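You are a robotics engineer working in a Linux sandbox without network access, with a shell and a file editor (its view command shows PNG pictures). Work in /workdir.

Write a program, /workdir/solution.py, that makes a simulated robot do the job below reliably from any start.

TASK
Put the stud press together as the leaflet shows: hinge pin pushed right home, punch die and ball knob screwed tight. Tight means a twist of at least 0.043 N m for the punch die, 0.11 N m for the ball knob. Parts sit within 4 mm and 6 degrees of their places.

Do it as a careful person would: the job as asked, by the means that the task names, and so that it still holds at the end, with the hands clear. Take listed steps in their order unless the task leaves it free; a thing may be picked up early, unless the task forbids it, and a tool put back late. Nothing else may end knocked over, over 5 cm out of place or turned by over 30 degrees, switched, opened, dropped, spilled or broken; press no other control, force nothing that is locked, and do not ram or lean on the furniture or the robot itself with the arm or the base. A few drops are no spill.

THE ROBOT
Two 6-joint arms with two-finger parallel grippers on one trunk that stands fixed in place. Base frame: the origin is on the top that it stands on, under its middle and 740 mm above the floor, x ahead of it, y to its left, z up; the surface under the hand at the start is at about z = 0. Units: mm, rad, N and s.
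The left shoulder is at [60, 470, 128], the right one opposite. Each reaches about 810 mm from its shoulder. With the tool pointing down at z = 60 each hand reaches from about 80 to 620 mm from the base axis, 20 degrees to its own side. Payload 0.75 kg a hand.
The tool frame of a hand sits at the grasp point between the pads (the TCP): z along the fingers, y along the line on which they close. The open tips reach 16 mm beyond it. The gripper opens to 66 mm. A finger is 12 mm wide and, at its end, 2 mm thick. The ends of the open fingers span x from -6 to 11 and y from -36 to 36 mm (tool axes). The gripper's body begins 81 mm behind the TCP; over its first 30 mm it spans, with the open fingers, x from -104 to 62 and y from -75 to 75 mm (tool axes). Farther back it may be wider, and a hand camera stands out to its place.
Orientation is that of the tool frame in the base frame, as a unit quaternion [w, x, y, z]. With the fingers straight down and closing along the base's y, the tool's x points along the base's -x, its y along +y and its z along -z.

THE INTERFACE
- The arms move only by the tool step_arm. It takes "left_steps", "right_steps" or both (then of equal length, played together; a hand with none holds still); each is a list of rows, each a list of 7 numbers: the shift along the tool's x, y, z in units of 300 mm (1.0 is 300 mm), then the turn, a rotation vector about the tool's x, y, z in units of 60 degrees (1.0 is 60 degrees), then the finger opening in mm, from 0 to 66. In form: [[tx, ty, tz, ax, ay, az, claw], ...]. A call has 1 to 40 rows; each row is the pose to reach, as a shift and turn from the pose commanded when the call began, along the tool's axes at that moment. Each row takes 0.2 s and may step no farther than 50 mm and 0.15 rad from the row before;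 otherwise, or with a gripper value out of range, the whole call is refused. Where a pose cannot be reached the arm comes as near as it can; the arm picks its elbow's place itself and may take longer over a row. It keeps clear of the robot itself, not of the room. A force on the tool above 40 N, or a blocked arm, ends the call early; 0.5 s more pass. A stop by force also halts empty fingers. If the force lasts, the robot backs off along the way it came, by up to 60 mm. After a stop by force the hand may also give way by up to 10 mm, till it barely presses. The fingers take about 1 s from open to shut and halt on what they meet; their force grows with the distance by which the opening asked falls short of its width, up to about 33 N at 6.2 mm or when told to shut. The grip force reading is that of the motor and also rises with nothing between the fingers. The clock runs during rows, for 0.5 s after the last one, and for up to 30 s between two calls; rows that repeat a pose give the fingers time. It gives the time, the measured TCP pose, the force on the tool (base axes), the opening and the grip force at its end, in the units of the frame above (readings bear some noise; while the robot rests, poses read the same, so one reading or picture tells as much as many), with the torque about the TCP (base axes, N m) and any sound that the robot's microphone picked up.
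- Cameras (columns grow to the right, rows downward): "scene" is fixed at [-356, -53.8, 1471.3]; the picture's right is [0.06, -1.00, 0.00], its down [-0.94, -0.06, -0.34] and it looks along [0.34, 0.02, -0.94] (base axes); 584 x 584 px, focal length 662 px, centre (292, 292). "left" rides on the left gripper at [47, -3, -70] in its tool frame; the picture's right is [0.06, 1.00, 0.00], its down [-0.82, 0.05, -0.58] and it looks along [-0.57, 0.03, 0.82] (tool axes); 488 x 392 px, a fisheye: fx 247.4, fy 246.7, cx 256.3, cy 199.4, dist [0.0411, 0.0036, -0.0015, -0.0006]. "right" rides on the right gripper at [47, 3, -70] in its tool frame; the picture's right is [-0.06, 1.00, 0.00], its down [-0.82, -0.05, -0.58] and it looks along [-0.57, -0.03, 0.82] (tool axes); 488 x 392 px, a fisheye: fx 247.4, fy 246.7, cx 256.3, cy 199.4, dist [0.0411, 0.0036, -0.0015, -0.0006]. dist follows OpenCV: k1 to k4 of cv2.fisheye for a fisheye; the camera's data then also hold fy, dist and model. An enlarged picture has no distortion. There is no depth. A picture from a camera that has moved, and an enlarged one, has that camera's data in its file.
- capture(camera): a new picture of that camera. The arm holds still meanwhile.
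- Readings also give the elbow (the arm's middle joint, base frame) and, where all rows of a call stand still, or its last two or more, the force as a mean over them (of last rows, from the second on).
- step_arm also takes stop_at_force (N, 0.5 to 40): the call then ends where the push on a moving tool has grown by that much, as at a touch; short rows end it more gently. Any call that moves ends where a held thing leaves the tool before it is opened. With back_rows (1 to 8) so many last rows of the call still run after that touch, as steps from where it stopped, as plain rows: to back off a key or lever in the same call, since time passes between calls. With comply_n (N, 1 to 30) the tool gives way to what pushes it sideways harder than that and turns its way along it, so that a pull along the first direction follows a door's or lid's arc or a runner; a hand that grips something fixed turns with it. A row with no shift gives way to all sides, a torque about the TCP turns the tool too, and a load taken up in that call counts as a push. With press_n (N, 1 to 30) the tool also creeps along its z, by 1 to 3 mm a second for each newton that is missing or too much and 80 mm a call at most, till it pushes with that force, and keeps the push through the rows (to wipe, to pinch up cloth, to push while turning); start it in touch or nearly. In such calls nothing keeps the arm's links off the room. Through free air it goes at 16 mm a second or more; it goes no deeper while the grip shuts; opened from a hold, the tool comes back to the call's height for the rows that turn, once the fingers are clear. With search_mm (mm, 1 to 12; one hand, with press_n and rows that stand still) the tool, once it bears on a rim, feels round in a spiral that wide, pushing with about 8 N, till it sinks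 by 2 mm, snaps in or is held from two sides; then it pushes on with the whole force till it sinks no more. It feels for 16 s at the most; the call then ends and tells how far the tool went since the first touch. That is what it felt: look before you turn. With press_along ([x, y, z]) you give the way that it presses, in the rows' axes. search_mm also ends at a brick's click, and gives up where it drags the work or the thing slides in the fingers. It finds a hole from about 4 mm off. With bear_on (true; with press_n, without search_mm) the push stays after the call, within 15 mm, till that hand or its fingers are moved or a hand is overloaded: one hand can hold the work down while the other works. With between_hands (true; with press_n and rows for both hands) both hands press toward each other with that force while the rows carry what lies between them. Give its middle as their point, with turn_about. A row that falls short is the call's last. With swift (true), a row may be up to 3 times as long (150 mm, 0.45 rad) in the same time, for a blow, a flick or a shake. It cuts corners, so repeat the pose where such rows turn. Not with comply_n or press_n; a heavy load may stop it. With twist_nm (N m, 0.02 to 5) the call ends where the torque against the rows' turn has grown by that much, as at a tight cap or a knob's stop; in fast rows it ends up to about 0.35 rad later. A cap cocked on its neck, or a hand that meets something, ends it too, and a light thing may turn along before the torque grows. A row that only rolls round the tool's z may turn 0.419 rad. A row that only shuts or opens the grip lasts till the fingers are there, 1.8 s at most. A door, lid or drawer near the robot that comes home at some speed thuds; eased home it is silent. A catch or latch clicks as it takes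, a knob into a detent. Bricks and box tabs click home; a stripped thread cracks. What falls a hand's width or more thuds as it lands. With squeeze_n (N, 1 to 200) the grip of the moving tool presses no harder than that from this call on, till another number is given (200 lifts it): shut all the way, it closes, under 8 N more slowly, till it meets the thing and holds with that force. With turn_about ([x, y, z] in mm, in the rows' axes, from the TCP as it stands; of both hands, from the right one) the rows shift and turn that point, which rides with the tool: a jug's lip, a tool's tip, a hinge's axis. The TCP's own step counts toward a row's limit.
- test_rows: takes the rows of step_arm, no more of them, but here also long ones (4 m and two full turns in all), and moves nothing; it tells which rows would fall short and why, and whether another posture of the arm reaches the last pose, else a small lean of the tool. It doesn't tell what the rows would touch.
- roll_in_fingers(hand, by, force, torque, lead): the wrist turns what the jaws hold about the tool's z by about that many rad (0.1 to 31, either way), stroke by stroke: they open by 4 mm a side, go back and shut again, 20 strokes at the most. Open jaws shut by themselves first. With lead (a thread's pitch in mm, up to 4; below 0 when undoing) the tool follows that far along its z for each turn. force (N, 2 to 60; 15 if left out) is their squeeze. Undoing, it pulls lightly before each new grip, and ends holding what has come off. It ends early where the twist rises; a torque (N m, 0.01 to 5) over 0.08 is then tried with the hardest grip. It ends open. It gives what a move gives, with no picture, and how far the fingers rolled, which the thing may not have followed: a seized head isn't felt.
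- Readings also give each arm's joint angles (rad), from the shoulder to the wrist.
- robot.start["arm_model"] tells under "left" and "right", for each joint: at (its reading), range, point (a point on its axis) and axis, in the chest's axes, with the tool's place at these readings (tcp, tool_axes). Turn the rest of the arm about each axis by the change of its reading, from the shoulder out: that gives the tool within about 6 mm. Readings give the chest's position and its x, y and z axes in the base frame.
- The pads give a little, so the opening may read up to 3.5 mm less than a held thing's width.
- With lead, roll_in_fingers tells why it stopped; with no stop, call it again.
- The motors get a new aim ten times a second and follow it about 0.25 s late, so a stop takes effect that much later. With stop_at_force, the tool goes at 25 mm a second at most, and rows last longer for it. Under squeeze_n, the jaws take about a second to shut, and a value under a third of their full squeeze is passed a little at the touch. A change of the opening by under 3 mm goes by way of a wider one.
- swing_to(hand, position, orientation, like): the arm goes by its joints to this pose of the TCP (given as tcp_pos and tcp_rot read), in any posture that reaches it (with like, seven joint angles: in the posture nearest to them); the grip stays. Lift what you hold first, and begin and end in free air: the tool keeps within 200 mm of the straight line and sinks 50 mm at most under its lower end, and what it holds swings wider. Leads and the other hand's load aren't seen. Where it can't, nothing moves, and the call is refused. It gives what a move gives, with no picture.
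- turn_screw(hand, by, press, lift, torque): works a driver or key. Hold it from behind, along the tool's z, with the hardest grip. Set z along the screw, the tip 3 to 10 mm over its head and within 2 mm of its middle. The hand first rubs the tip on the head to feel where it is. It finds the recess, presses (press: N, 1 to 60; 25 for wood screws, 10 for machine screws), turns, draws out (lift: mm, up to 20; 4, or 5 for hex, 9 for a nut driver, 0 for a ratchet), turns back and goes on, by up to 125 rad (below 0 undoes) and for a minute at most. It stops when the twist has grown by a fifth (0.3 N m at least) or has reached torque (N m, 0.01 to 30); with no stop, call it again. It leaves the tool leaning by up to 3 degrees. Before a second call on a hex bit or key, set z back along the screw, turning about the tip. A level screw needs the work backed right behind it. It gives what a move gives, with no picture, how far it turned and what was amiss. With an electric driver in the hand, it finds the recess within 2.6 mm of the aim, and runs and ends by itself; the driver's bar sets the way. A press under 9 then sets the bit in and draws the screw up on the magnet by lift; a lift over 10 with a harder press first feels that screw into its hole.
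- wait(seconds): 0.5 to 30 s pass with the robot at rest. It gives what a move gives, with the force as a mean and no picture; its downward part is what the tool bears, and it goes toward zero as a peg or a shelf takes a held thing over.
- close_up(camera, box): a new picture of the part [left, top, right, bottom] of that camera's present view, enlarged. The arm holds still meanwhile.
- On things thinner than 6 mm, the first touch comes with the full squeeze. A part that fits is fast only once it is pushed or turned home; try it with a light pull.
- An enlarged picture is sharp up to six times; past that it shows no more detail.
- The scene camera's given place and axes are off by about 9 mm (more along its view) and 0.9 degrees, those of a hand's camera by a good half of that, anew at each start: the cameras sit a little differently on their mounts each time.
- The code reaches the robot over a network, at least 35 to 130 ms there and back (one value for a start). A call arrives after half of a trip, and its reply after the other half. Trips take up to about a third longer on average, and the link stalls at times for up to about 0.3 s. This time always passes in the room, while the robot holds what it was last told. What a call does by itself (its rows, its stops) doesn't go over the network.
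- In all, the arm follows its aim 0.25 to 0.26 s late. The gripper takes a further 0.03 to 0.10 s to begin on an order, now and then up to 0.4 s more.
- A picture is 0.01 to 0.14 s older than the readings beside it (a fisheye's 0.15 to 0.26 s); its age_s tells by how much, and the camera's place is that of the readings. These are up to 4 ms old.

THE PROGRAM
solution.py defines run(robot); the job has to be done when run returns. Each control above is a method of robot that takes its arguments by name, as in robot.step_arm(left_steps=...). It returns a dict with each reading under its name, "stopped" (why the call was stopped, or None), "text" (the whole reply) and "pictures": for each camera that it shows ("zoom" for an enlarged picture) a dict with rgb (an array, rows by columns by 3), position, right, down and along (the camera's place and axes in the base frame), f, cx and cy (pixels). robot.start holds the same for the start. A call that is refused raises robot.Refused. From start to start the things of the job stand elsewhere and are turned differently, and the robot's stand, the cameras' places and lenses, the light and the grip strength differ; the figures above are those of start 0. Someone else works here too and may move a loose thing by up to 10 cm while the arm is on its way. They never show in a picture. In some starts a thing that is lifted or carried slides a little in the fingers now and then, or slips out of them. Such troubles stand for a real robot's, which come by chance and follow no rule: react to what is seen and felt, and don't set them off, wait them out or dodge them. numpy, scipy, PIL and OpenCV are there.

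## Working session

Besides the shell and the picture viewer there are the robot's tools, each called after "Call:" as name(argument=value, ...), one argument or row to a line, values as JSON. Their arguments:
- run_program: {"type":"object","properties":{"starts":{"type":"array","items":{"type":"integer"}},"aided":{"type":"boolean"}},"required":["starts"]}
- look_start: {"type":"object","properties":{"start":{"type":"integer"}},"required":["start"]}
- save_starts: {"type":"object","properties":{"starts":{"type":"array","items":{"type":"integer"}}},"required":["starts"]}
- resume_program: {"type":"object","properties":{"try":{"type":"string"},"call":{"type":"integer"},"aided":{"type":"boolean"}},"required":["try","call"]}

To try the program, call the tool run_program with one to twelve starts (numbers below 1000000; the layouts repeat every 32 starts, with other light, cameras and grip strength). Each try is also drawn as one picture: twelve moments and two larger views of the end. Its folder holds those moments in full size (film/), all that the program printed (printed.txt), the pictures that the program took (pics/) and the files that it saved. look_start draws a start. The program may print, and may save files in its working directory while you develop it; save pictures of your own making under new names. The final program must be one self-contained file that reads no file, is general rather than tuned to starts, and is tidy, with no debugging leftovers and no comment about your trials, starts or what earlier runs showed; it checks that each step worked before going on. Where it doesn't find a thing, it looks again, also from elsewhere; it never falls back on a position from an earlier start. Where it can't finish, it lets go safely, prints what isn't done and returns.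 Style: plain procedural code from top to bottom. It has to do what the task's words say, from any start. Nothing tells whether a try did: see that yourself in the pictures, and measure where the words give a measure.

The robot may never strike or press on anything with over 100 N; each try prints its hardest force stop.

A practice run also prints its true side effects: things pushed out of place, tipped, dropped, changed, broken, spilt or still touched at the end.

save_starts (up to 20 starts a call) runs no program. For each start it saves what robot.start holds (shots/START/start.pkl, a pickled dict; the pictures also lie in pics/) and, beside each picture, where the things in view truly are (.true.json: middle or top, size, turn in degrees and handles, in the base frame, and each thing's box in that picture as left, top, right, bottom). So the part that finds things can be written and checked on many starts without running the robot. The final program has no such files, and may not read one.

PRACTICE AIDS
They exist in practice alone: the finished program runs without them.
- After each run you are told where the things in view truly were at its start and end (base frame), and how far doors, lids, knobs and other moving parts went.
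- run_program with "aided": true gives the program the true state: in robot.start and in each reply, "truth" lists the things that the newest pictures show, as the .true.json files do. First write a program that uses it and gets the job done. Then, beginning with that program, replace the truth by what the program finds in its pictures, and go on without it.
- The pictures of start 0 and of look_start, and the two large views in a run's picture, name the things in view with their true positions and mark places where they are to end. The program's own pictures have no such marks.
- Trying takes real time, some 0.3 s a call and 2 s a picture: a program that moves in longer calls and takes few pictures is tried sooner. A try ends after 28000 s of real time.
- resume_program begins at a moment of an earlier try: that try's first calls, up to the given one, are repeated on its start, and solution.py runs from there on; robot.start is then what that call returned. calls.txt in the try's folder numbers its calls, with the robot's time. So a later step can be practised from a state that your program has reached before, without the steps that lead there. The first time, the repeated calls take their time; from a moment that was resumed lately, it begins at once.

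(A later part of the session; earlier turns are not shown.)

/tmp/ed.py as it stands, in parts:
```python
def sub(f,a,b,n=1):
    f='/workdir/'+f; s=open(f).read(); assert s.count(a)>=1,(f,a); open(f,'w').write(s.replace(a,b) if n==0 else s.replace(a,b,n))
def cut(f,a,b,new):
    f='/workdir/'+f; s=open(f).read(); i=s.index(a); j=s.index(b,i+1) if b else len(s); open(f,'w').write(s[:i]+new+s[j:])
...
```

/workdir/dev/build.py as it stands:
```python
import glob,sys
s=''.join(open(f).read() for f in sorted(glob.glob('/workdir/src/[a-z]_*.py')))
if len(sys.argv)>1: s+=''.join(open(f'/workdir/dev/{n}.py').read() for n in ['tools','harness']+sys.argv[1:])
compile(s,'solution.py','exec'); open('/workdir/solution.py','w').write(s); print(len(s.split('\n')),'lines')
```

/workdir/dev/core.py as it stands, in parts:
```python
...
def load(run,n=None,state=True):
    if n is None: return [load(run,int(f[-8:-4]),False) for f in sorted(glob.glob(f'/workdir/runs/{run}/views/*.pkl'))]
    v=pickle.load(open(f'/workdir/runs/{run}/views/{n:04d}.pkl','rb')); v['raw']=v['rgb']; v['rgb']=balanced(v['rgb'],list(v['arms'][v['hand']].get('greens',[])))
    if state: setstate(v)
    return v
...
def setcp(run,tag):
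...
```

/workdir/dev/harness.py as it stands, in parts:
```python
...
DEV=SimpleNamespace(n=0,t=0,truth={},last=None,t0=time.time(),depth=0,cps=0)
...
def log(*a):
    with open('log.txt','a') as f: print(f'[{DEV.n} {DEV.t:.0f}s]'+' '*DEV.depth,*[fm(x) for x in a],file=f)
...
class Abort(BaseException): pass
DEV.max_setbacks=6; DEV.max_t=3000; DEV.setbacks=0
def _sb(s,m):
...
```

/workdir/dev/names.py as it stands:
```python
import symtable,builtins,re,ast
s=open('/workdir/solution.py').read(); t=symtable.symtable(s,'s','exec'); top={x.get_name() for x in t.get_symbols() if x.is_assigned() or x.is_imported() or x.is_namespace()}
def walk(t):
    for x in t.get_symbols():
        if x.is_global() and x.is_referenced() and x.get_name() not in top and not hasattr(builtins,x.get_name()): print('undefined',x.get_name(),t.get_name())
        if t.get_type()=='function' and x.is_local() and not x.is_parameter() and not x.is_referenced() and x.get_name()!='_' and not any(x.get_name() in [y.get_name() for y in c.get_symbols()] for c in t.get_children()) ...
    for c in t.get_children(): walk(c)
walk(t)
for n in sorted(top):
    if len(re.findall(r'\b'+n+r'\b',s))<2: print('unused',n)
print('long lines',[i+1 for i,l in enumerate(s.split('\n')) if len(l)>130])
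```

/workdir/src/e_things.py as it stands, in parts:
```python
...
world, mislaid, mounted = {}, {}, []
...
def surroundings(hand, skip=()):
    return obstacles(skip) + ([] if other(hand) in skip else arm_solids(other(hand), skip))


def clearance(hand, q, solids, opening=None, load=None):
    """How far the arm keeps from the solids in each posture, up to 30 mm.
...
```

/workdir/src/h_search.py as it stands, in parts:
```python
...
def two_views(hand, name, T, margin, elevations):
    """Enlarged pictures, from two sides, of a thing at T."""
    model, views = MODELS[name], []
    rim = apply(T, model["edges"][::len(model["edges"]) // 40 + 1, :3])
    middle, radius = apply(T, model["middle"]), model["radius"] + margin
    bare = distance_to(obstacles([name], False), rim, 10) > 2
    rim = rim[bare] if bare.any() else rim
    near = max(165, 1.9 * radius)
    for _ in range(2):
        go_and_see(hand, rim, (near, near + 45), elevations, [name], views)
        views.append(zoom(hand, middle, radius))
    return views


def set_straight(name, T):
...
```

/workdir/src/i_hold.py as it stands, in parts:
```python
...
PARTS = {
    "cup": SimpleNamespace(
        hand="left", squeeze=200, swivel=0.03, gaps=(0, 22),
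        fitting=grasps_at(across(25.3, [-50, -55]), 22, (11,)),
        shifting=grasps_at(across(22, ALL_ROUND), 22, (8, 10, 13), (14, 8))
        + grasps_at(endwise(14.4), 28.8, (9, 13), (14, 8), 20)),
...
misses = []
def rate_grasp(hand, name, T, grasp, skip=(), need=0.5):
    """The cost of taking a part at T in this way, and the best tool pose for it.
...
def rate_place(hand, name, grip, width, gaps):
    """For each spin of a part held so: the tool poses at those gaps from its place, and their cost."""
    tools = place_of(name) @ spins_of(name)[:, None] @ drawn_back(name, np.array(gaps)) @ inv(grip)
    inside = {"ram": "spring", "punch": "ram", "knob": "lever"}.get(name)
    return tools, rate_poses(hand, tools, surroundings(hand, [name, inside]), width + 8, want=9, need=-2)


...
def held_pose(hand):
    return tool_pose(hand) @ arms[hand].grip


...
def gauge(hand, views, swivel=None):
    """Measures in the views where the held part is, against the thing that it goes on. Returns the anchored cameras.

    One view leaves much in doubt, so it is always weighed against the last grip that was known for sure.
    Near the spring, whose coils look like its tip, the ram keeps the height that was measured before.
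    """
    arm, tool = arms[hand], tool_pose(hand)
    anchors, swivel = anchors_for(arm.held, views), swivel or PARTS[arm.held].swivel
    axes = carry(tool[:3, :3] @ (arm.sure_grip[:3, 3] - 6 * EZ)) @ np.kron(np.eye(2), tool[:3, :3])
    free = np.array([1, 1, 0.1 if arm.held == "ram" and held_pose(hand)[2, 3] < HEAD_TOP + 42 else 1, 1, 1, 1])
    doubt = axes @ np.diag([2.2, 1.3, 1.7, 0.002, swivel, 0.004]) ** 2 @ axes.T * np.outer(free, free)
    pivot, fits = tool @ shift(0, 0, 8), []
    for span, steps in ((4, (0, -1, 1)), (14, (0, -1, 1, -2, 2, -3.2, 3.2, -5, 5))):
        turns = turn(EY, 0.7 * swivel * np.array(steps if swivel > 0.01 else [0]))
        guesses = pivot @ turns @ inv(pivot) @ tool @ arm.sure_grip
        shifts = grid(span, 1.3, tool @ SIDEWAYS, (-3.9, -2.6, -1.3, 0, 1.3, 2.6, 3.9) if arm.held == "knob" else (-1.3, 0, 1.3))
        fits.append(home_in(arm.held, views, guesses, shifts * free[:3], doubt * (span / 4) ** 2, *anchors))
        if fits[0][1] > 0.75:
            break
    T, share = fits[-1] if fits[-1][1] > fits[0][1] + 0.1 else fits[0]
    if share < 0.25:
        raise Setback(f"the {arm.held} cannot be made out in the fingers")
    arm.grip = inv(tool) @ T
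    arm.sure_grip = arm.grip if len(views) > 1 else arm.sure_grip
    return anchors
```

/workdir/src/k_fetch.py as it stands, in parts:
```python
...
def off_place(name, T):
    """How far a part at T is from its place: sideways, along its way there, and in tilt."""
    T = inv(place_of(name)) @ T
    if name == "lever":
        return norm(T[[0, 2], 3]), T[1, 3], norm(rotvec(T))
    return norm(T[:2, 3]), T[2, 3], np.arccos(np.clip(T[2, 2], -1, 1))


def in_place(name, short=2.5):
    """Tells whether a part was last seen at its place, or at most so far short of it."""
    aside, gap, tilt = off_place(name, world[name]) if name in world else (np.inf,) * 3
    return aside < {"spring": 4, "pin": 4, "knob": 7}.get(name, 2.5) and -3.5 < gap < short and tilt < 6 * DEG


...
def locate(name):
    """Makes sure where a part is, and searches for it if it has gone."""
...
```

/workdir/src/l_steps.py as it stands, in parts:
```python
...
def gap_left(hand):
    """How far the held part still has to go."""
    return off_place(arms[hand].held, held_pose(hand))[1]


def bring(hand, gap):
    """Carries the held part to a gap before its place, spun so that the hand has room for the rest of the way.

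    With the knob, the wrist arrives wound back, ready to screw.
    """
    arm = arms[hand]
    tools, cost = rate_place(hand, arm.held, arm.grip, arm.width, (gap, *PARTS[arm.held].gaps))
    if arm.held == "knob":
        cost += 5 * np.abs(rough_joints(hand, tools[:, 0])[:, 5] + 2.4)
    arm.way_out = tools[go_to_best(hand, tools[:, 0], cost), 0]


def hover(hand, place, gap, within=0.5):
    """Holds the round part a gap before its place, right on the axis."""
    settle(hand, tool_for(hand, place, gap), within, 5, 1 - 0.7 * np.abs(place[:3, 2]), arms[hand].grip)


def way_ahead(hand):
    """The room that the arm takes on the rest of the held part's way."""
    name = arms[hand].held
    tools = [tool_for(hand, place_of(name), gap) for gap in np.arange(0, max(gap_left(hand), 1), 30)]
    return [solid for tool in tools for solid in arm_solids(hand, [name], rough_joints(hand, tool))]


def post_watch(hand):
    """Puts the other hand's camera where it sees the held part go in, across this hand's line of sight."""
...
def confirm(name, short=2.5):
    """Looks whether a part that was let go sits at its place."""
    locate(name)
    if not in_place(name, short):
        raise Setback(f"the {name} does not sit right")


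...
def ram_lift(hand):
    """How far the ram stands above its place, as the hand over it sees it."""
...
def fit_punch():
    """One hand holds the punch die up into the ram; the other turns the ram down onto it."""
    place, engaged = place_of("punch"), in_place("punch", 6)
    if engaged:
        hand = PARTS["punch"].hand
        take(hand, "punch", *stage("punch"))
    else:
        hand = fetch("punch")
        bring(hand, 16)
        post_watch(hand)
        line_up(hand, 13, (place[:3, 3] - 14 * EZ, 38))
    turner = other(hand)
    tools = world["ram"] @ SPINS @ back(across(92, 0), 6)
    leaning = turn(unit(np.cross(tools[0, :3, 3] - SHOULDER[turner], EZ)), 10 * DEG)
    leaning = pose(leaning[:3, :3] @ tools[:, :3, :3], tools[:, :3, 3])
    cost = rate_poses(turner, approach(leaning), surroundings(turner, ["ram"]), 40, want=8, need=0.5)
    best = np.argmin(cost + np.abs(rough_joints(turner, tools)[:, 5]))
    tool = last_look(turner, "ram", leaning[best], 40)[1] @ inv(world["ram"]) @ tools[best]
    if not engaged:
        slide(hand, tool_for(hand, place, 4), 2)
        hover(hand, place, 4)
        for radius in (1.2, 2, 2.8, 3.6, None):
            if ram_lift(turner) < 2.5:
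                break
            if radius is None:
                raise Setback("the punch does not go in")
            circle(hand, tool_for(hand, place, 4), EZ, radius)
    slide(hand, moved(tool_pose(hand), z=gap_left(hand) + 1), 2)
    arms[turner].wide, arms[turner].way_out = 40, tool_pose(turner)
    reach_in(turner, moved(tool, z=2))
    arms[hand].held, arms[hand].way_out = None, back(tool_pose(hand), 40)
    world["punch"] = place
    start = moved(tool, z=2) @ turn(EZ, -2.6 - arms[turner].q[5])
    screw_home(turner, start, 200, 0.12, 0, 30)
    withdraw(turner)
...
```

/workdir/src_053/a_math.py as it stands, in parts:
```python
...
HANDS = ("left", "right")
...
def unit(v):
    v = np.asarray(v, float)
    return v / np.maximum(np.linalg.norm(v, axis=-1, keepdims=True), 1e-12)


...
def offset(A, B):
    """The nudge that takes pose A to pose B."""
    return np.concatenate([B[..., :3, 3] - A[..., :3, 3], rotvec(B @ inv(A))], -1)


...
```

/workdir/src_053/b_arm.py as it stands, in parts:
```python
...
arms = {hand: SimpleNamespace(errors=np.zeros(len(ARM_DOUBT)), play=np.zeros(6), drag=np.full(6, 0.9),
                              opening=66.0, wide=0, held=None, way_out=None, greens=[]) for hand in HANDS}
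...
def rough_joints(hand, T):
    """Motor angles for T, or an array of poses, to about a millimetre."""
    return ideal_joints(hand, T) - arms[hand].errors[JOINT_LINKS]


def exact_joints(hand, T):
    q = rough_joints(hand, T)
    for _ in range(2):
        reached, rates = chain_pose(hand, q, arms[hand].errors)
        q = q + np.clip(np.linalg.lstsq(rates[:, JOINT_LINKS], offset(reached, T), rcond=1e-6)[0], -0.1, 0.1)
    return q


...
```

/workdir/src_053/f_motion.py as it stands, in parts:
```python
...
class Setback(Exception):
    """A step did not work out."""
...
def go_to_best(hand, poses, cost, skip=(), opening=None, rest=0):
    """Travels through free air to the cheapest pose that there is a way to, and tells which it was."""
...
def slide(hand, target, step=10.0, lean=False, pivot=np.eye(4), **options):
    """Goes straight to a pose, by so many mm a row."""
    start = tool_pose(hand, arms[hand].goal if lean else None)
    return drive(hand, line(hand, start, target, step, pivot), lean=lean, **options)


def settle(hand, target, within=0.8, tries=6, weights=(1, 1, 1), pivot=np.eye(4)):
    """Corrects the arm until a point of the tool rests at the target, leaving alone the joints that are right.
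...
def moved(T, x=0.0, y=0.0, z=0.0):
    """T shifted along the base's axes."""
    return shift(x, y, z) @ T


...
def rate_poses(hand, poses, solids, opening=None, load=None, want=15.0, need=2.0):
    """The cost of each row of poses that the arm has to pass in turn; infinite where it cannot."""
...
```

```bash
cd /workdir && cat > /tmp/e2.py <<'E'
exec(open('/workdir/dev/ed.py').read())
cut('src/l_steps.py','def bring(','def hover(','''def bring(hand, gap, run_up=0):
    """Carries the held part to a gap before its place, spun so that the hand has room for the rest of the way.

    The last `run_up` mm are level and slow. With the knob, the wrist arrives wound back, ready to screw.
    """
    arm = arms[hand]
    tools, cost = rate_place(hand, arm.held, arm.grip, arm.width, (gap, *PARTS[arm.held].gaps))
    tools = tools[:, 0]
    starts = moved(tools, *-run_up * unit(tools[:, :3, 2] * (1, 1, 0)).T)
    if arm.held == "knob":
        cost += 5 * np.abs(rough_joints(hand, tools)[:, 5] + 2.4)
    if run_up:
        cost += 0.5 * rate_poses(hand, starts[:, None], surroundings(hand), arm.width + 8, want=9, need=-2)
    best = go_to_best(hand, starts, cost)
    if run_up:
        settle(hand, starts[best], 1.2, 3)
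        slide(hand, tools[best], 4)
    arm.way_out = tools[best]


''')
sub('src/l_steps.py','bring(hand, 16)','bring(hand, 15, 32)')
sub('src/l_steps.py','''            if ram_lift(turner) < 2.5:
                break
            if radius is None:
                raise Setback("the punch does not go in")
''','''            if radius is None or off_place("punch", held_pose(hand))[0] > 3.5:
                raise Setback("the punch does not go in")
            if ram_lift(turner) < 2.5:
                break
''')
E
python3 /tmp/e2.py; sed -n '/>> thread_in left 38.6/,/work_pin_in/p' runs/053_start26/log.txt | grep -v "fit frame\|anchors_for" | cut -c1-150 | head -80; cd runs/053_start26/fits;  python3 /workdir/dev/mont.py /tmp/m.png 4 0.7 0418_pin.jpg 0424_pin.jpg 0428_pin.jpg 0444_pin.jpg 0469_pin.jpg 0486_pin.jpg 0509_pin.jpg $(ls 05*_pin.jpg | sed -n 5p)
```

```text
[411 898s]  >> thread_in left 38.6 [9] [[[194.8, 5.3, 198.3], [264.8, 55.3, 198.3]], 20]
[412 898s]        fit pin [412] 0.42 moved [-4.4, -0.5, 2.7, 1.0, -1.4, 0.3]
[412 898s]        fit pin [412] 0.73 moved [-5.6, 1.5, 3.1, 0.8, -1.1, -2.5]
[412 898s]   gauge pin aside 6.1 gap 50.8 tilt 3.2 lag [ 0.4  0.4 -0.1] fingers 14.6
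[417 904s]   hover pin aside 1.0 gap 42.6 tilt 0.4 lag [-0.2 -0.5 -0.1] fingers 14.6
[418 904s]        fit pin [418] 0.48 moved [-3.6, 0.3, 4.2, -0.9, 1.1, -0.5]
[418 904s]        fit pin [418] 0.6 moved [-0.5, -0.4, -6.7, 8.8, -10.9, 3.1]
[418 904s]   gauge pin aside 11.6 gap 45.8 tilt 14.1 lag [-0.2 -0.5 -0.1] fingers 14.6
[423 911s]   hover pin aside 1.4 gap 42.3 tilt 0.5 lag [-1.5  0.6 -0.6] fingers 14.6
[424 911s]        fit pin [424] 0.51 moved [-3.8, 0.2, 4.1, 0.3, -0.3, 0.4]
[424 911s]        fit pin [424] 0.6 moved [-4.5, 1.8, 4.1, 0.1, -0.8, -1.6]
[424 911s]   gauge pin aside 11.2 gap 41.5 tilt 14.3 lag [-1.5  0.6 -0.6] fingers 14.6
[425 914s]   hover pin aside 0.1 gap 42.4 tilt 0.2 lag [ 0.1  0.1 -0. ] fingers 14.6
[426 916s]   probe [False, 'pin aside 1.7 gap 39.2 tilt 0.9 lag [-1.  -9.5 -0.3] fingers 14.6']
[428 918s]        fit pin [428] 0.56 moved [-4.5, 0.0, 2.6, 0.2, -0.3, -0.0]
[428 918s]        fit pin [428] 0.54 moved [-2.2, -1.0, -4.8, 6.4, -8.8, 2.6]
[428 918s]   gauge pin aside 1.4 gap 46.2 tilt 0.9 lag [ 0.  -2.2  0.2] fingers 14.6
[429 920s]   hover pin aside 0.0 gap 43.5 tilt 0.4 lag [ 0.5 -0.6 -0.1] fingers 14.6
[430 921s]   hover pin aside 1.9 gap 42.8 tilt 0.2 lag [-0.1  0.  -0.2] fingers 14.6
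[431 923s]   probe [False, 'pin aside 4.9 gap 39.8 tilt 1.0 lag [ -2.9 -10.1  -0.2] fingers 14.6']
[433 924s]        fit pin [433] 0.51 moved [-4.7, -0.1, 3.8, -0.6, 0.8, -0.4]
[433 924s]        fit pin [433] 0.7 moved [0.9, -1.0, -9.0, 10.6, -14.5, 5.6]
[433 924s]   gauge pin aside 16.4 gap 47.3 tilt 19.4 lag [-0.4  0.1  0.2] fingers 14.6
[438 932s]   hover pin aside 1.0 gap 42.5 tilt 0.2 lag [0.2 0.4 1. ] fingers 14.6
[439 932s]        fit pin [439] 0.48 moved [-3.6, -0.2, 3.5, 0.7, -0.9, 0.5]
[439 932s]        fit pin [439] 0.9 moved [-4.9, 1.8, 2.8, 0.3, -2.1, -2.4]
[439 932s]   gauge pin aside 11.9 gap 42.4 tilt 18.2 lag [0.2 0.4 1. ] fingers 14.6
[443 939s]   hover pin aside 0.2 gap 42.9 tilt 0.1 lag [ 0.1 -0.3 -0.1] fingers 14.6
[444 939s]        fit pin [444] 0.47 moved [-3.9, 1.3, 6.2, -2.1, 2.6, -1.2]
[444 939s]        fit pin [444] 0.46 moved [-4.1, 1.8, 6.7, -2.4, 2.9, -1.8]
[444 939s]   gauge pin aside 4.5 gap 44.7 tilt 5.5 lag [ 0.1 -0.3 -0.1] fingers 14.6
[449 945s]   hover pin aside 0.9 gap 41.6 tilt 0.2 lag [-0.5  1.1 -0.3] fingers 14.6
[454 950s]   hover pin aside 2.6 gap 42.6 tilt 0.3 lag [ 0.4 -0.2  0.3] fingers 14.6
[455 952s]   probe [False, 'pin aside 1.2 gap 40.6 tilt 1.2 lag [ -0.9 -10.9   1. ] fingers 14.6']
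[457 953s]        fit pin [457] 0.57 moved [-0.6, -1.2, -6.8, 5.6, -7.7, 3.3]
[457 953s]        fit pin [457] 0.73 moved [-0.6, -1.4, -7.7, 8.2, -11.1, 4.0]
[457 953s]   gauge pin aside 13.9 gap 45.3 tilt 18.9 lag [-0.7  0.  -0.8] fingers 14.6
[462 961s]   hover pin aside 1.0 gap 43.5 tilt 0.1 lag [0.3 0.2 1.4] fingers 14.6
[463 961s]        fit pin [463] 0.51 moved [-3.5, 1.4, 5.9, -1.5, 2.0, -1.1]
[463 961s]        fit pin [463] 0.88 moved [-4.8, 1.3, 2.3, 0.5, -1.9, -2.1]
[463 961s]   gauge pin aside 9.8 gap 44.1 tilt 13.6 lag [0.3 0.2 1.4] fingers 14.6
[468 968s]   hover pin aside 0.7 gap 42.0 tilt 0.2 lag [0.5 0.2 0.4] fingers 14.6
[469 968s]        fit pin [469] 0.52 moved [-4.0, 3.1, 7.1, -3.0, 3.8, -2.2]
[469 968s]        fit pin [469] 0.53 moved [-4.1, 3.3, 7.1, -2.9, 3.5, -2.8]
[469 968s]   gauge pin aside 5.5 gap 44.5 tilt 6.6 lag [0.5 0.2 0.4] fingers 14.6
[471 971s]   hover pin aside 0.8 gap 42.4 tilt 0.3 lag [-0.8 -0.  -0.1] fingers 14.6
[472 973s]   probe [False, 'pin aside 3.3 gap 41.5 tilt 1.5 lag [ -2.1 -11.8   0.1] fingers 14.6']
[474 975s]        fit pin [474] 0.54 moved [-1.1, -1.1, -4.6, 3.6, -4.8, 2.3]
[474 975s]        fit pin [474] 0.61 moved [-1.7, -1.5, -5.7, 6.5, -8.5, 3.0]
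[474 975s]   gauge pin aside 14.6 gap 44.4 tilt 13.1 lag [1.1 0.2 0.6] fingers 14.6
[479 982s]   hover pin aside 1.3 gap 42.5 tilt 0.4 lag [-0.9  0.5 -1. ] fingers 14.6
[480 982s]        fit pin [480] 0.53 moved [-3.1, 0.1, 2.6, 0.6, -0.8, 0.5]
[480 982s]        fit pin [480] 0.72 moved [-3.7, 2.0, 2.5, 1.0, -1.8, -1.6]
[480 982s]   gauge pin aside 8.1 gap 43.0 tilt 5.9 lag [-0.9  0.5 -1. ] fingers 14.6
[485 988s]   hover pin aside 0.3 gap 42.4 tilt 0.1 lag [-0.2 -0.2 -0.1] fingers 14.6
[486 988s]        fit pin [486] 0.45 moved [-3.3, 1.2, 5.7, -1.6, 2.0, -0.9]
[486 988s]        fit pin [486] 0.61 moved [-4.5, 3.6, 6.7, -2.0, 2.4, -3.1]
[486 988s]   gauge pin aside 4.6 gap 43.2 tilt 5.3 lag [-0.2 -0.2 -0.1] fingers 14.6
[491 994s]   hover pin aside 0.5 gap 42.5 tilt 0.2 lag [-0.2  0.  -0.5] fingers 14.6
[496 999s]   hover pin aside 1.5 gap 41.7 tilt 0.2 lag [ 0.2  0.7 -2.2] fingers 14.6
[497 1001s]   probe [False, 'pin aside 5.1 gap 41.3 tilt 1.2 lag [ -1.8 -11.6  -0.7] fingers 14.6']
[499 1002s]        fit pin [499] 0.56 moved [-5.2, -0.3, 1.8, 0.2, -0.2, -0.1]
[499 1002s]        fit pin [499] 0.69 moved [-6.0, -5.5, -7.3, 1.3, -1.5, -0.7]
[499 1002s]   gauge pin aside 19.9 gap 38.4 tilt 6.7 lag [-1.  -0.4 -0.7] fingers 14.6
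[502 1007s]   hover pin aside 0.2 gap 42.6 tilt 0.2 lag [-0.1 -0.1  0. ] fingers 14.6
[503 1007s]        fit pin [503] 0.45 moved [-3.3, -0.2, 2.0, 0.6, -0.8, 0.5]
[503 1007s]        fit pin [503] 0.78 moved [-4.0, 1.2, 1.9, 1.0, -1.5, -1.6]
[503 1007s]   gauge pin aside 9.3 gap 48.9 tilt 1.0 lag [-0.1 -0.1  0. ] fingers 14.6
[508 1012s]   hover pin aside 1.2 gap 42.2 tilt 0.2 lag [ 1.  -0.2 -0. ] fingers 14.6
[509 1012s]        fit pin [509] 0.55 moved [-4.1, 1.2, 5.4, -1.5, 1.9, -1.3]
[509 1012s]        fit pin [509] 0.59 moved [1.4, -1.6, -8.0, 10.0, -12.9, 6.0]
[509 1012s]   gauge pin aside 3.9 gap 42.2 tilt 4.1 lag [ 1.  -0.2 -0. ] fingers 14.6
[514 1018s]   hover pin aside 0.1 gap 42.1 tilt 0.3 lag [0.2 0.5 0.4] fingers 14.6
[519 1023s]   hover pin aside 3.8 gap 42.5 tilt 0.1 lag [-0.7  0.2  0. ] fingers 14.6
[520 1025s]   probe [True, 'pin aside 4.1 gap 30.8 tilt 0.3 lag [-0.2 -1.2 -0.8] fingers 14.6']
[520 1025s]  thread_in pin aside 4.1 gap 30.8 tilt 0.3 lag [-0.2 -1.2 -0.8] fingers 14.6
[521 1032s]  work_pin_in pin aside 0.9 gap 29.0 tilt 0.2 lag [ -2.7 -17.   -0.9] fingers 14.6
```

View /tmp/m.png

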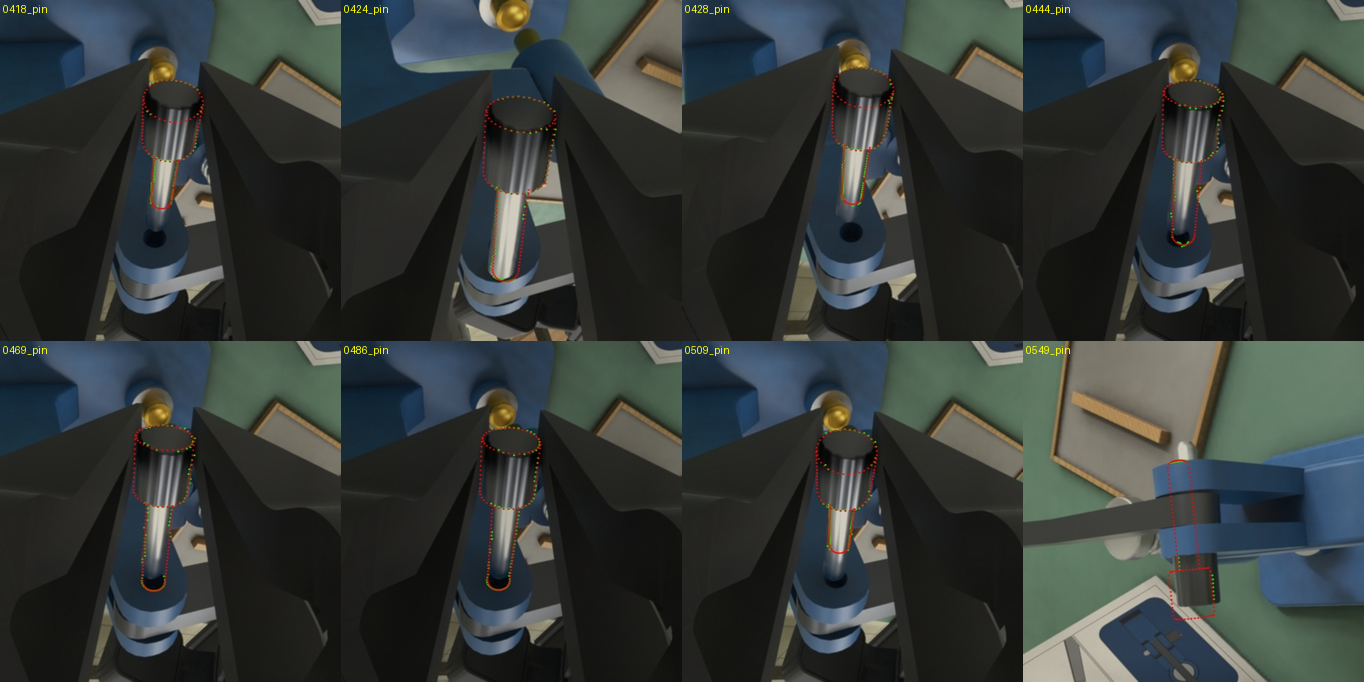

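```bash
cd /workdir && cat > /tmp/e3.py <<'E'
exec(open('/workdir/dev/ed.py').read())
sub('src/i_hold.py','''    T, share = fits[-1] if fits[-1][1] > fits[0][1] + 0.1 else fits[0]
''','''    shifted = fits[-1][1] > fits[0][1] + 0.1
    T, share = fits[-1 if shifted else 0]
''')
sub('src/i_hold.py','''    arm.sure_grip = arm.grip if len(views) > 1 else arm.sure_grip
''','''    if len(views) > 1 or shifted and share > 0.7:
        arm.sure_grip = arm.grip
''')
sub('src/i_hold.py','''    One view leaves much in doubt, so it is always weighed against the last grip that was known for sure.
''','''    One view leaves much in doubt, so it is weighed against the last grip that was known for sure.
''')
E
python3 /tmp/e3.py; cat > /tmp/pg.py <<'E'
exec(open('/workdir/dev/core.py').read())
import re
np.set_printoptions(precision=1,suppress=True,linewidth=200)
_h=home_in; SH=[]
def home_in(name,*a,**k):
    r=_h(name,*a,**k)
    if name=='pin': SH.append(round(float(r[1]),2))
    return r
for run in sys.argv[1:]:
    ns=[int(l[1:].split()[0]) for l in open(f'/workdir/runs/{run}/log.txt') if 'gauge pin' in l]
    setcp(run,'punch'); sure=None
    for n in ns:
        v=load(run,n); a=arms['left']; old=a.grip
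        if sure is None: first=a.sure_grip
        else: a.sure_grip=sure
        SH.clear(); gauge('left',[v]); sure=a.sure_grip
        print(run,n,SH,offset(first,a.grip)*[1,1,1,57,57,57],np.array(off_place('pin',held_pose('left')))*[1,1,57])
E
time python3 /tmp/pg.py 053_start26 051_start70
```

```text
053_start26 412 [0.44, 0.76] [-3.6 -3.2 -4.5  0.   0.5  3.1] [ 6.2 50.9  3.4]
053_start26 418 [0.67, 0.67] [-2.7 -3.6 -3.1  0.   0.6  3.4] [ 2.1 43.6  0.5]
053_start26 424 [0.87] [-3.7 -3.8 -3.8  0.   0.9  3.5] [10.8 41.8 13.8]
053_start26 428 [0.73, 0.75] [-3.5 -3.7 -3.4  0.   0.5  3.3] [ 2.2 46.4  3.6]
053_start26 433 [0.63, 0.64] [-3.9 -3.6 -3.   0.   0.7  3.3] [ 4.5 43.2  3. ]
053_start26 439 [0.89] [-4.1 -3.2 -3.   0.   1.   3.2] [11.9 42.4 18.2]
053_start26 444 [0.69, 0.64] [-2.8 -3.5 -3.   0.   0.7  3.2] [ 0.6 44.2  0.4]
053_start26 457 [0.65, 0.61] [-3.8 -3.4 -2.6  0.   0.7  3. ] [ 3.9 42.7  5.7]
053_start26 463 [0.87] [-3.9 -3.  -2.6  0.   1.   3. ] [ 9.8 44.1 13.6]
053_start26 469 [0.68, 0.63] [-2.2 -3.5 -2.7  0.   0.7  3. ] [ 1.4 43.7  0.2]
053_start26 474 [0.73, 0.61] [-3.9 -3.1 -2.5  0.   0.9  2.9] [ 8.1 41.8  7.7]
053_start26 480 [0.73, 0.75] [-2.6 -2.8 -3.2  0.   1.1  2.9] [ 8.  42.7  6.4]
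053_start26 486 [0.73, 0.72] [-1.7 -3.1 -8.2 -0.1 -4.6  3. ] [ 4.6 43.1  5.8]
053_start26 499 [0.7, 0.71] [-4.1 -3.2 -2.6  0.   0.8  2.8] [10.5 42.   6. ]
053_start26 503 [0.74, 0.76] [-2.6 -2.6 -2.8  0.   1.   2.7] [ 9.3 48.9  1.5]
053_start26 509 [0.62, 0.67] [-2.4 -2.7 -6.1 -0.1 -2.2  3. ] [ 4.  42.5  3.3]
051_start70 401 [0.59, 0.58] [ 0.5 -1.5 -0.4 -0.  -1.7 -0.1] [ 1.4 55.1  1.9]
051_start70 409 [0.79] [-2.5 -0.9 -2.   0.  -2.   0. ] [ 0.9 40.7  0.5]
051_start70 417 [0.59, 0.68] [-1.4  0.1  0.1  0.   0.9  0.1] [ 7.7 43.8  3.8]
051_start70 420 [0.69, 0.63] [-1.5 -0.5 -2.8  0.  -1.7  0.1] [ 3.  43.5  2.7]
051_start70 426 [0.75, 0.78] [-1.2 -0.9 -3.3  0.  -2.5  0. ] [ 1.4 42.4  1.1]
051_start70 437 [0.39, 0.9] [11.1 -0.4  2.3  0.  -2.1 -0. ] [ 9.9 56.6  1.6]
051_start70 443 [0.34, 0.68] [ 0.1 -0.3  3.3 -0.   5.5 -0.8] [ 1.9 30.9  7.5]
051_start70 449 [0.49, 0.53] [11.5  0.   6.9  0.   5.6  0. ] [ 5.7 53.7  0.5]
051_start70 461 [0.88] [10.7  0.1  5.9  0.   4.2  0. ] [ 8.7 54.5  0.2]
051_start70 466 [0.59, 0.53] [12.2  0.5  8.2  0.   7.5  0. ] [ 6.2 55.6  1.3]
051_start70 476 [0.63, 0.57] [12.1  0.6  7.5  0.   7.1  0. ] [ 6.9 55.3  1.9]
051_start70 486 [0.89] [11.3  0.1  6.3  0.   4.9  0. ] [ 9.3 56.2  2.1]
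051_start70 488 [0.58, 0.62] [12.4 -0.1  6.4  0.   4.8  0. ] [ 7.8 54.5  1.2]
051_start70 495 [0.88] [12.2  0.6  7.   0.   5.9  0. ] [16.5 55.7  3.6]
051_start70 499 [0.56, 0.56] [11.5  0.3  6.9  0.   5.8  0. ] [ 8.1 52.7  2.5]
real	0m14.529s
user	0m16.449s
sys	0m0.124s
```

```bash
cd /workdir && sed -n '/ram slipped/,/punch slipped/p' runs/053_start16/log.txt | grep -v "fit frame\|anchors_for\|still_there" | cut -c1-210 | head -64; grep "SETBACK" runs/052_start108/log.txt | cut -c1-160; tail -9 runs/052_start108/log.txt | cut -c1-200
```

```text
[479 821s]  !!! SETBACK the ram slipped out of the left hand whole>fit_ram>fetch>lift>slide>drive>send>_sb
[479 821s] >> clear_hands
[484 830s] search_frame [True, 0.85, [159.8, 32.0], -49.36]
[484 830s] >> locate ram
[484 830s]  >> seek left ['ram'] [397.0, 392.1, 0.0]
[490 840s]        fit pin [488] 0.78 moved [1.8, -1.4, 1.2, -2.7, -1.1, 1.0]
[490 840s]        fit ram [488, 486] 0.47 moved [4.0, 0.2, 0.3, 0.3, 8.7, 1.4]
[490 840s]        fit ram [486, 488] 0.71 moved [5.2, 1.6, 1.1, -7.5, 9.8, 3.3]
[490 840s]        fit ram [486, 488] 0.69 moved [-3.2, 2.3, 0.8, -10.1, -1.2, -1.8]
[490 840s]        fit ram [488, 486] 0.48 moved [1.2, 2.3, -0.0, 0.4, -0.3, -1.4]
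[490 840s]        fit ram [488] 0.43 moved [-4.7, -1.0, 1.8, -0.3, 2.9, -1.3]
[490 840s]        fit ram [488] 0.5 moved [2.7, -0.4, 0.1, -0.1, -0.7, 0.6]
[490 840s]   spot ('ram', [(0.26, 0.71, [266.0, 307.0, 12.0]), (0.25, 0.69, [247.0, 303.0, 9.0])])
[494 853s]        fit ram [492, 494] 0.48 moved [-2.4, 1.7, 1.2, 2.7, 5.7, -1.5]
[494 853s]   look_closely ['ram', False, None]
[498 862s]        fit ram [496, 498] 0.43 moved [-1.5, 2.0, 3.0, -9.0, 0.1, -1.7]
[498 862s]   look_closely ['ram', False, None]
[500 868s]        fit ram [500] 0.19 moved [-3.4, 2.5, -0.1, -0.0, 0.0, 0.4]
[500 868s]        fit ram [500] 0.34 moved [5.7, -2.2, 0.4, 5.2, 1.4, -4.0]
[500 868s]        fit ram [500] 0.43 moved [3.3, -2.1, 0.5, 2.9, 0.5, -4.1]
[500 868s]   spot ('ram', [(0.36, 0.63, [430.0, 359.0, 12.0]), (0.3, 0.49, [221.0, 344.0, 21.0])])
[504 885s]        fit ram [502, 504] 0.74 moved [-0.0, 1.2, -0.9, -0.5, 0.1, 0.1]
[504 885s]   look_closely ['ram', True, [[430.4, 359.9, 11.7], 'z', [0.73, -0.68, 0.09], '', 'TRUE [427.0, 358.0, 11.0] in frame [-114.5, 417.6, 11.0] yaw 58.0 tilt 86']]
[505 888s] >> fit_ram
[505 888s]  choose_grasp ['ram', 9.31, [4.0, 44, 'tool z', [-0.4, 0.2, -0.9]]]
[505 888s]  >> take left ram
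[509 894s]        fit ram [509] 0.67 moved [0.3, -0.1, 0.7, 0.2, 0.2, -0.0]
[512 898s]  take [26.0, 25.8]
[513 900s]  >> bring left 108
[515 912s]  >> thread_in left 87.7 [4.5, 9] [[191.0, -4.5, 193.7], 50]
[517 912s]        fit ram [516, 517] 0.94 moved [-0.0, -1.7, 1.7, 0.7, -0.4, 0.1]
[517 912s]   gauge ram aside 2.0 gap 112.3 tilt 1.3 lag [ 1.1  1.6 -2.6] fingers 26.0
[517 912s]        fit spring [516, 517] 0.72 moved [-0.1, 0.1, 0.0, 0.0, -0.1, 0.0]
[522 919s]   hover ram aside 1.3 gap 92.3 tilt 0.3 lag [ 0.9  0.1 -0.6] fingers 26.0
[523 920s]   probe [False, 'ram aside 2.9 gap 89.1 tilt 0.8 lag [ 0.8  1.3 -5.8] fingers 26.0']
[526 922s]        fit ram [525, 526] 0.9 moved [2.1, 2.3, -0.0, 1.3, -1.4, 0.0]
[526 922s]   gauge ram aside 3.6 gap 91.0 tilt 1.3 lag [1.2 1.5 1.7] fingers 25.8
[526 922s]        fit spring [525, 526] 0.63 moved [0.8, 0.2, -0.2, -0.0, -0.0, 0.0]
[531 927s]   hover ram aside 1.3 gap 90.0 tilt 0.3 lag [-0.9  0.3  1.8] fingers 25.8
[533 927s]        fit ram [532, 533] 0.87 moved [0.3, 0.7, -0.5, 0.1, -0.0, 0.0]
[533 927s]   gauge ram aside 1.4 gap 89.6 tilt 0.2 lag [-0.9  0.3  1.8] fingers 25.8
[533 927s]        fit spring [532, 533] 0.68 moved [-0.1, -0.1, -0.0, 0.0, -0.0, -0.0]
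[538 933s]   hover ram aside 0.1 gap 91.8 tilt 0.5 lag [ 0.4  0.4 -0.9] fingers 25.8
[540 936s]   probe [True, 'ram aside 1.0 gap 77.8 tilt 0.3 lag [0.1 0.1 0.8] fingers 25.8']
[540 936s]  thread_in ram aside 1.0 gap 77.8 tilt 0.3 lag [0.1 0.1 0.8] fingers 25.8
[542 938s]  >> thread_in left 57.7 [4.5, 9] [[191.0, -4.5, 169.7], 50]
[544 938s]        fit ram [543, 544] 0.88 moved [-0.8, -0.4, -0.1, -0.2, 0.1, -0.0]
[544 938s]   gauge ram aside 0.2 gap 60.9 tilt 0.2 lag [-0.5 -0.4  3. ] fingers 25.8
[544 938s]   hover ram aside 0.2 gap 60.9 tilt 0.2 lag [-0.5 -0.4  3. ] fingers 25.8
[546 942s]   probe [True, 'ram aside 0.7 gap 49.1 tilt 0.1 lag [ 0.6 -0.4 -0.4] fingers 25.8']
[546 942s]  thread_in ram aside 0.7 gap 49.1 tilt 0.1 lag [ 0.6 -0.4 -0.4] fingers 25.8
[550 948s]  feed ram aside 0.4 gap 1.7 tilt 0.2 lag [-0.   0.1 -0.7] fingers 25.8
[550 948s]  >> let_go left
[553 953s]  >> locate ram
[558 964s]        fit ram [556, 558] 0.65 moved [-1.6, -2.1, -0.0, -1.1, 1.1, -0.1]
[558 964s]   inspect ['ram', True, [[190.3, -5.6, 140.0], 'z', [0.02, 0.02, 1.0], 'aside 2.6 gap -0.0 tilt 1.5', 'TRUE [187.0, -2.0, 140.0] in frame [-0.3, 0.3, 140.0] yaw 30.0 tilt 0']]
[558 964s]  !!! SETBACK the ram does not sit right whole>fit_ram>confirm>_sb
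[558 964s] >> clear_hands
[563 973s] search_frame [True, 0.71, [159.6, 33.2], -49.27]
[563 973s] >> locate ram
[567 981s]       fit ram [565, 567] 0.87 moved [-0.0, -0.1, 0.1, -0.1, 0.2, -0.5]
[567 981s]  inspect ['ram', True, [[191.0, -3.3, 140.1], 'z', [0.0, 0.0, 1.0], 'aside 0.1 gap 0.1 tilt 0.2', 'TRUE [187.0, -2.0, 140.0] in frame [-0.3, 0.3, 140.0] yaw 30.0 tilt 0']]
[567 981s] CHECKPOINT ram call 567 real 1431 cpu 165
[567 981s] >> locate punch
[106 386s]  !!! SETBACK not found: pin whole>look_round>look_round>seek>_sb
[180 718s]  !!! SETBACK not found: pin whole>look_round>look_round>seek>_sb
[284 1102s]  !!! SETBACK not found: pin whole>look_round>look_round>seek>_sb
[366 1434s]  !!! SETBACK not found: pin whole>look_round>look_round>seek>_sb
[455 1805s]  !!! SETBACK not found: pin whole>look_round>look_round>seek>_sb
[557 2077s]   !!! SETBACK the spring slipped out of the left hand whole>fit_spring>bring>go_to_best>drive>send>send>_sb
[660 2298s]    !!! SETBACK the punch slipped out of the left hand whole>fit_punch>fetch>stage>restage>put_down>go_to_best>drive>send>send>_sb
[830 2701s]    !!! SETBACK the fingers missed the pin whole>flip_first>fit_lever>stage>restage>take>close_on>_sb
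[874 2801s]   !!! SETBACK the fingers missed the lever whole>flip_first>fit_lever>fetch>take>close_on>_sb
[971 3013s]  !!! SETBACK the pin slipped out of the left hand whole>flip_first>fit_lever>watch_lever>go_and_see>go_to_best>drive>send>send>_sb
[1107 3331s]  !!! SETBACK the knob slipped out of the right hand whole>fit_knob>show_hole>go_to_best>drive>send>send>_sb
[1138 3400s] ABORT out of time
[1138 3400s] END ['cup', 'spring', 'ram', 'punch', 'lever', 'pin'] real 5683 cpu 1008
[1139 3400s]     cup TRUE [214.0, -1.0, 35.0] in frame [0.5, 0.3, 35.0] yaw 75.0 tilt 0
[1139 3400s]     spring TRUE [214.0, -1.0, 165.0] in frame [0.5, 0.3, 165.0] yaw -110.0 tilt 0
[1139 3400s]     ram TRUE [214.0, -1.0, 140.0] in frame [0.5, 0.3, 140.0] yaw 63.0 tilt 0
[1139 3400s]     punch TRUE [214.0, -1.0, 85.0] in frame [0.5, 0.3, 85.0] yaw 150.0 tilt 0
[1139 3400s]     lever TRUE [238.0, -35.0, 229.0] in frame [41.9, -3.2, 229.0] yaw 38.0 tilt 61
[1139 3400s]     pin TRUE [184.0, 43.0, 199.0] in frame [-52.5, 5.6, 199.0] yaw -50.0 tilt 90
[1139 3400s]     knob TRUE [321.0, -375.0, 15.0] in frame [355.7, -158.2, 15.0] yaw -67.0 tilt 134
```

```bash
cd /workdir && cat > /tmp/e4.py <<'E'
exec(open('/workdir/dev/ed.py').read())
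sub('src/l_steps.py','''    locate(name)
    if not in_place(name, short):
        raise Setback(f"the {name} does not sit right")
''','''    for _ in range(2):
        locate(name)
        if in_place(name, short):
            return
    raise Setback(f"the {name} does not sit right")
''')
sub('dev/harness.py','DEV.max_setbacks=6; DEV.max_t=3000','DEV.max_setbacks=12; DEV.max_t=3000')
E
python3 /tmp/e4.py; python3 dev/stat.py 051 | cut -c1-150; python3 dev/stat.py 052 | cut -c1-150; ls runs | sed 's/.*start//' | sort -n | uniq | tr '\n' ' '
```

```text
64 S S [seen 274] Rpi D T T T [fram 192] cu2 [cup 71] [spri 59] S ra2 ra1 [ram 316] Rpu o [punc 278] sl1 pi1 w w [leve 152] P [pin 48] Rkn h27. !! h0.
65 S S [seen 162] Rpi !! D T T T [fram 184] cu2 [cup 68] [spri 53] ra3 ra2 [ram 96] Rpu [punc 259] S !! S sl1 pi3 w w [leve 234] P [pin 32] h0.4 kn3 [
66 S S [seen 198] D D T D T [fram 186] Rcu !! [fram 100] S !! [fram 302] S !! [fram 276] S !! [fram 284] S !! [fram 284] S !!
67 S S [seen 172] Rpi D D T T [fram 219] cu1 [cup 68] [spri 55] ra1 ra1 [ram 86] Rpu [punc 271] sl1 pi3 w w w [leve 157] P [pin 41] h0.2 kn3 [knob 269
68 S S [seen 169] T [fram 46] cu1 [cup 57] [spri 51] ra2 ra1 [ram 91] Rpu [punc 263] sl1 pi1 w w w [leve 151] P [pin 53] Rkn h0.4 kn3 [knob 295] P
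70 S S [seen 203] T [fram 54] cu3 [cup 72] [spri 48] ra1 ra1 [ram 92] Rpu [punc 285] Rpi sl1 pi15 w w [leve 292] P [pin 38] Rkn h0.1 kn3 [knob 324] P
71 S S [seen 173] D T T [fram 107] cu1 [cup 61] [spri 57] ra2 ra2 [ram 88] Rpu [punc 289] sl1 pi20 w w [leve 300] P [pin 37] h0.4 kn3 [knob 296] P
72 S S [seen 149] Rpi ROOM Rra Rpi !! D T T [fram 220] cu1 [cup 51] [spri 56] ra2 ra1 [ram 84] Rpu [punc 264] Rpi sl2 pi1 w w w [leve 225] P [pin 32] 
73 S S [seen 175] D T D T [fram 139] cu1 [cup 54] [spri 57] ra1 ra1 [ram 77] Rpu [punc 298] sl2 pi1 w w o w w [leve 179] P [pin 38] h0.6 kn3 [knob 266
74 S S [seen 177] T T [fram 69] cu1 [cup 62] [spri 56] ra2 ra1 [ram 83] Rpu [punc 251] sl1 pi1 w w [leve 152] P [pin 34] Rkn !! S h0.2 kn3 [knob 371] 
75 S S [seen 182] D T T [fram 141] cu1 [cup 67] [spri 53] !! S ra1 ra1 [ram 117] Rpu [punc 298] S Rpi !! S Rle S Rle Rle Rle !! Rle Rle Rle Rle !! Rle
77 S S [seen 180] D T T [fram 113] cu2 [cup 73] [spri 52] ra4 ra4 [ram 109] Rpu S Rpu ROOM !! Rpu ROOM !! !! Rpu ROOM !! Rpu ROOM !! Rpu ROOM !!
96 S S [seen 185] Rpi T T D T [fram 192] cu2 [cup 83] !! S [spri 119] ra1 ra2 [ram 96] Rpu !! S Rpu [punc 323] !! S sl4 !! S sl1 pi1 w w [leve 394] P 
98 S S [seen 165] D D T T [fram 139] cu1 [cup 58] !! S !! !! [spri 210] ra2 ra1 [ram 82] Rpu !! S [punc 311] sl1 pi6 w w [leve 351] P [pin 45] h0.5 kn
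99 S S [seen 158] Rpi D D D D T T T [fram 310] !! [fram 70] S !! [fram 297] S !! [fram 306] S !! [fram 301] S !! [fram 329] S !! [fram 314] S !! [fram
101 S S [seen 168] D T T T [fram 149] !! [fram 66] S !! [fram 278] S !! [fram 304] S !! [fram 289] S !! [fram 293] S !! [fram 303] S !! [fram 290] S !
102 S S [seen 198] T [fram 50] !! [fram 45] S cu1 [cup 75] [spri 53] ra2 ra1 [ram 91] Rpu !! S Rpu ROOM Rpu [punc 399] Rpi !! S Rpi sl1 pi1 w w w [lev
104 S S [seen 165] Rpi ROOM Rra !! D T T [fram 171] cu1 [cup 58] !! S [spri 111] S !! S !! S Rra ROOM Rra !! !! Rra !! !! Rra !! Rra !! !! Rra !! !! R
105 S S [seen 162] D T [fram 98] cu1 [cup 54] [spri 58] !! S ra4 ra1 [ram 154] Rpu !! S Rpu [punc 372] !! S sl2 !! S Rpi ROOM Rpi !! Rpi ROOM Rpi !! S
107 S S [seen 199] D T T [fram 120] !! [fram 59] S !! [fram 279] S !! [fram 276] S !! [fram 290] S !! [fram 275] S !! [fram 265] S !! [fram 267] S !! 
108 S !! S !! S !! S !! S !! S S D T [fram 1990] cu1 [cup 62] !! S [spri 122] ra1 ra1 [ram 92] Rpu !! S [punc 297] Rpi !! S !! S sl1 !! S sl1 pi2 w w 
109 S S [seen 158] D T T [fram 114] cu1 [cup 60] !! S !! S Rsp !! [spri 580] ra1 ra5 [ram 106] Rpu !! S Rpu !! Rpu [punc 484] Rpi !! Rpi !! S !! S !! 
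110 S S [seen 238] D T [fram 86] !! [fram 51] S !! [fram 285] S Rcu !! [fram 203] S Rcu cu2 [cup 110] !! S [spri 200] S !! S !! S ra7 ra1 [ram 309] Rp
111 S S [seen 160] D T [fram 78] cu1 [cup 60] !! S Rsp !! S [spri 219] !! S ra1 ra1 [ram 127] S Rpu !! S Rpu [punc 568] S !! S !! S !! S Rle ROOM Rle 
0 1 2 3 4 5 6 7 8 9 10 11 12 13 14 15 16 17 18 19 20 21 22 23 24 25 26 27 32 33 34 36 38 42 44 47 64 65 66 67 68 70 71 72 73 74 75 77 96 98 99 101 102 104 105 107 108 109 110 111 
```

```bash
cd /workdir && python3 dev/names.py | head; python3 dev/build.py all && cp -r src src_054 && cat > /tmp/t1.py <<'E'
exec(open('/workdir/dev/core.py').read())
# dry checks of the new code against saved states
v=load('053_start16',223 if False else int(sorted(glob.glob('/workdir/runs/053_start16/fits/*_ram.jpg'))[8][-12:-8])); mounted[:]=['cup','spring']
print(arms['left'].held,gap_left('left'))
t=time.time(); w=way_ahead('left'); print(len(w),clearance('right',arms['right'].q,w),time.time()-t)
def go_to_best(hand,poses,cost,**k):
    i=np.argmin(cost); arms[hand].q=exact_joints(hand,poses[i]); print('best',np.sort(cost)[:4].round(1)); return i
t=time.time(); post_watch('left'); print(clearance('right',arms['right'].q,w),time.time()-t)
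v=load('053_start18',321); mounted[:]=['cup','spring','ram']
def settle(*a,**k): print('settle',a[1][:3,3])
def slide(*a,**k): print('slide',a[1][:3,3])
arms['right'].q=load('053_start18',308,False)['arms']['right']['q']
bring('left',15,32); bring('left',15)
v=load('053_start17',246); 
for k in range(3):
    picks=[(*rate_grasp(h,'punch',world['punch'],g),h) for g in PARTS['punch'].shifting for h in HANDS]; c,T,h=min(picks,key=lambda p:p[0]); print(round(c,1),h,T[:3,2].round(2),T[:3,0].round(2)); misses.append(T)
E
ls runs/053_start17/views | tr '\n' ' ' | grep -o "024[0-9]"; sed -i 's/,246)/,248)/' /tmp/t1.py; python3 /tmp/t1.py
```

```text
unused local R shape
unused local one shape
unused local other shape
unused local along find_edges
unused local marks paced
unused local doubt find_leaflet
unused local lookup plan_search
unused local tilts near_poses
unused local rolls near_poses
unused local long near_poses
3069 lines
0241
0243
0245
0248Traceback (most recent call last):
  File "/tmp/t1.py", line 4, in <module>
    print(arms['left'].held,gap_left('left'))
                            ~~~~~~~~^^^^^^^^
  File "/workdir/src/l_steps.py", line 26, in gap_left
    return off_place(arms[hand].held, held_pose(hand))[1]
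                                      ~~~~~~~~~^^^^^^
  File "/workdir/src/i_hold.py", line 194, in held_pose
    return tool_pose(hand) @ arms[hand].grip
                             ^^^^^^^^^^^^^^^
AttributeError: 'types.SimpleNamespace' object has no attribute 'grip'
```

```bash
cd /workdir && sed -i "s/^v=load('053_start16'.*/v=load('053_start16',320); mounted[:]=['cup','spring']/" /tmp/t1.py && python3 /tmp/t1.py
```

```text
ram 61.787261969943444
84 [-34.92] 0.01763629913330078
best [0.5 1.4 1.7 2.1]
[23.55] 0.2544565200805664
best [ 3.3  3.5 10.   inf]
settle [223.32   9.65  69.36]
slide [206.65 -17.67  69.36]
best [2.6 2.7 2.8 inf]
22.6 left [ 0.44 -0.74 -0.5 ] [-0.26  0.43 -0.87]
26.2 left [ 0.13 -0.69 -0.71] [ 0.14 -0.69  0.71]
37.7 left [ 0.13 -0.69 -0.71] [-0.14  0.69 -0.71]
```

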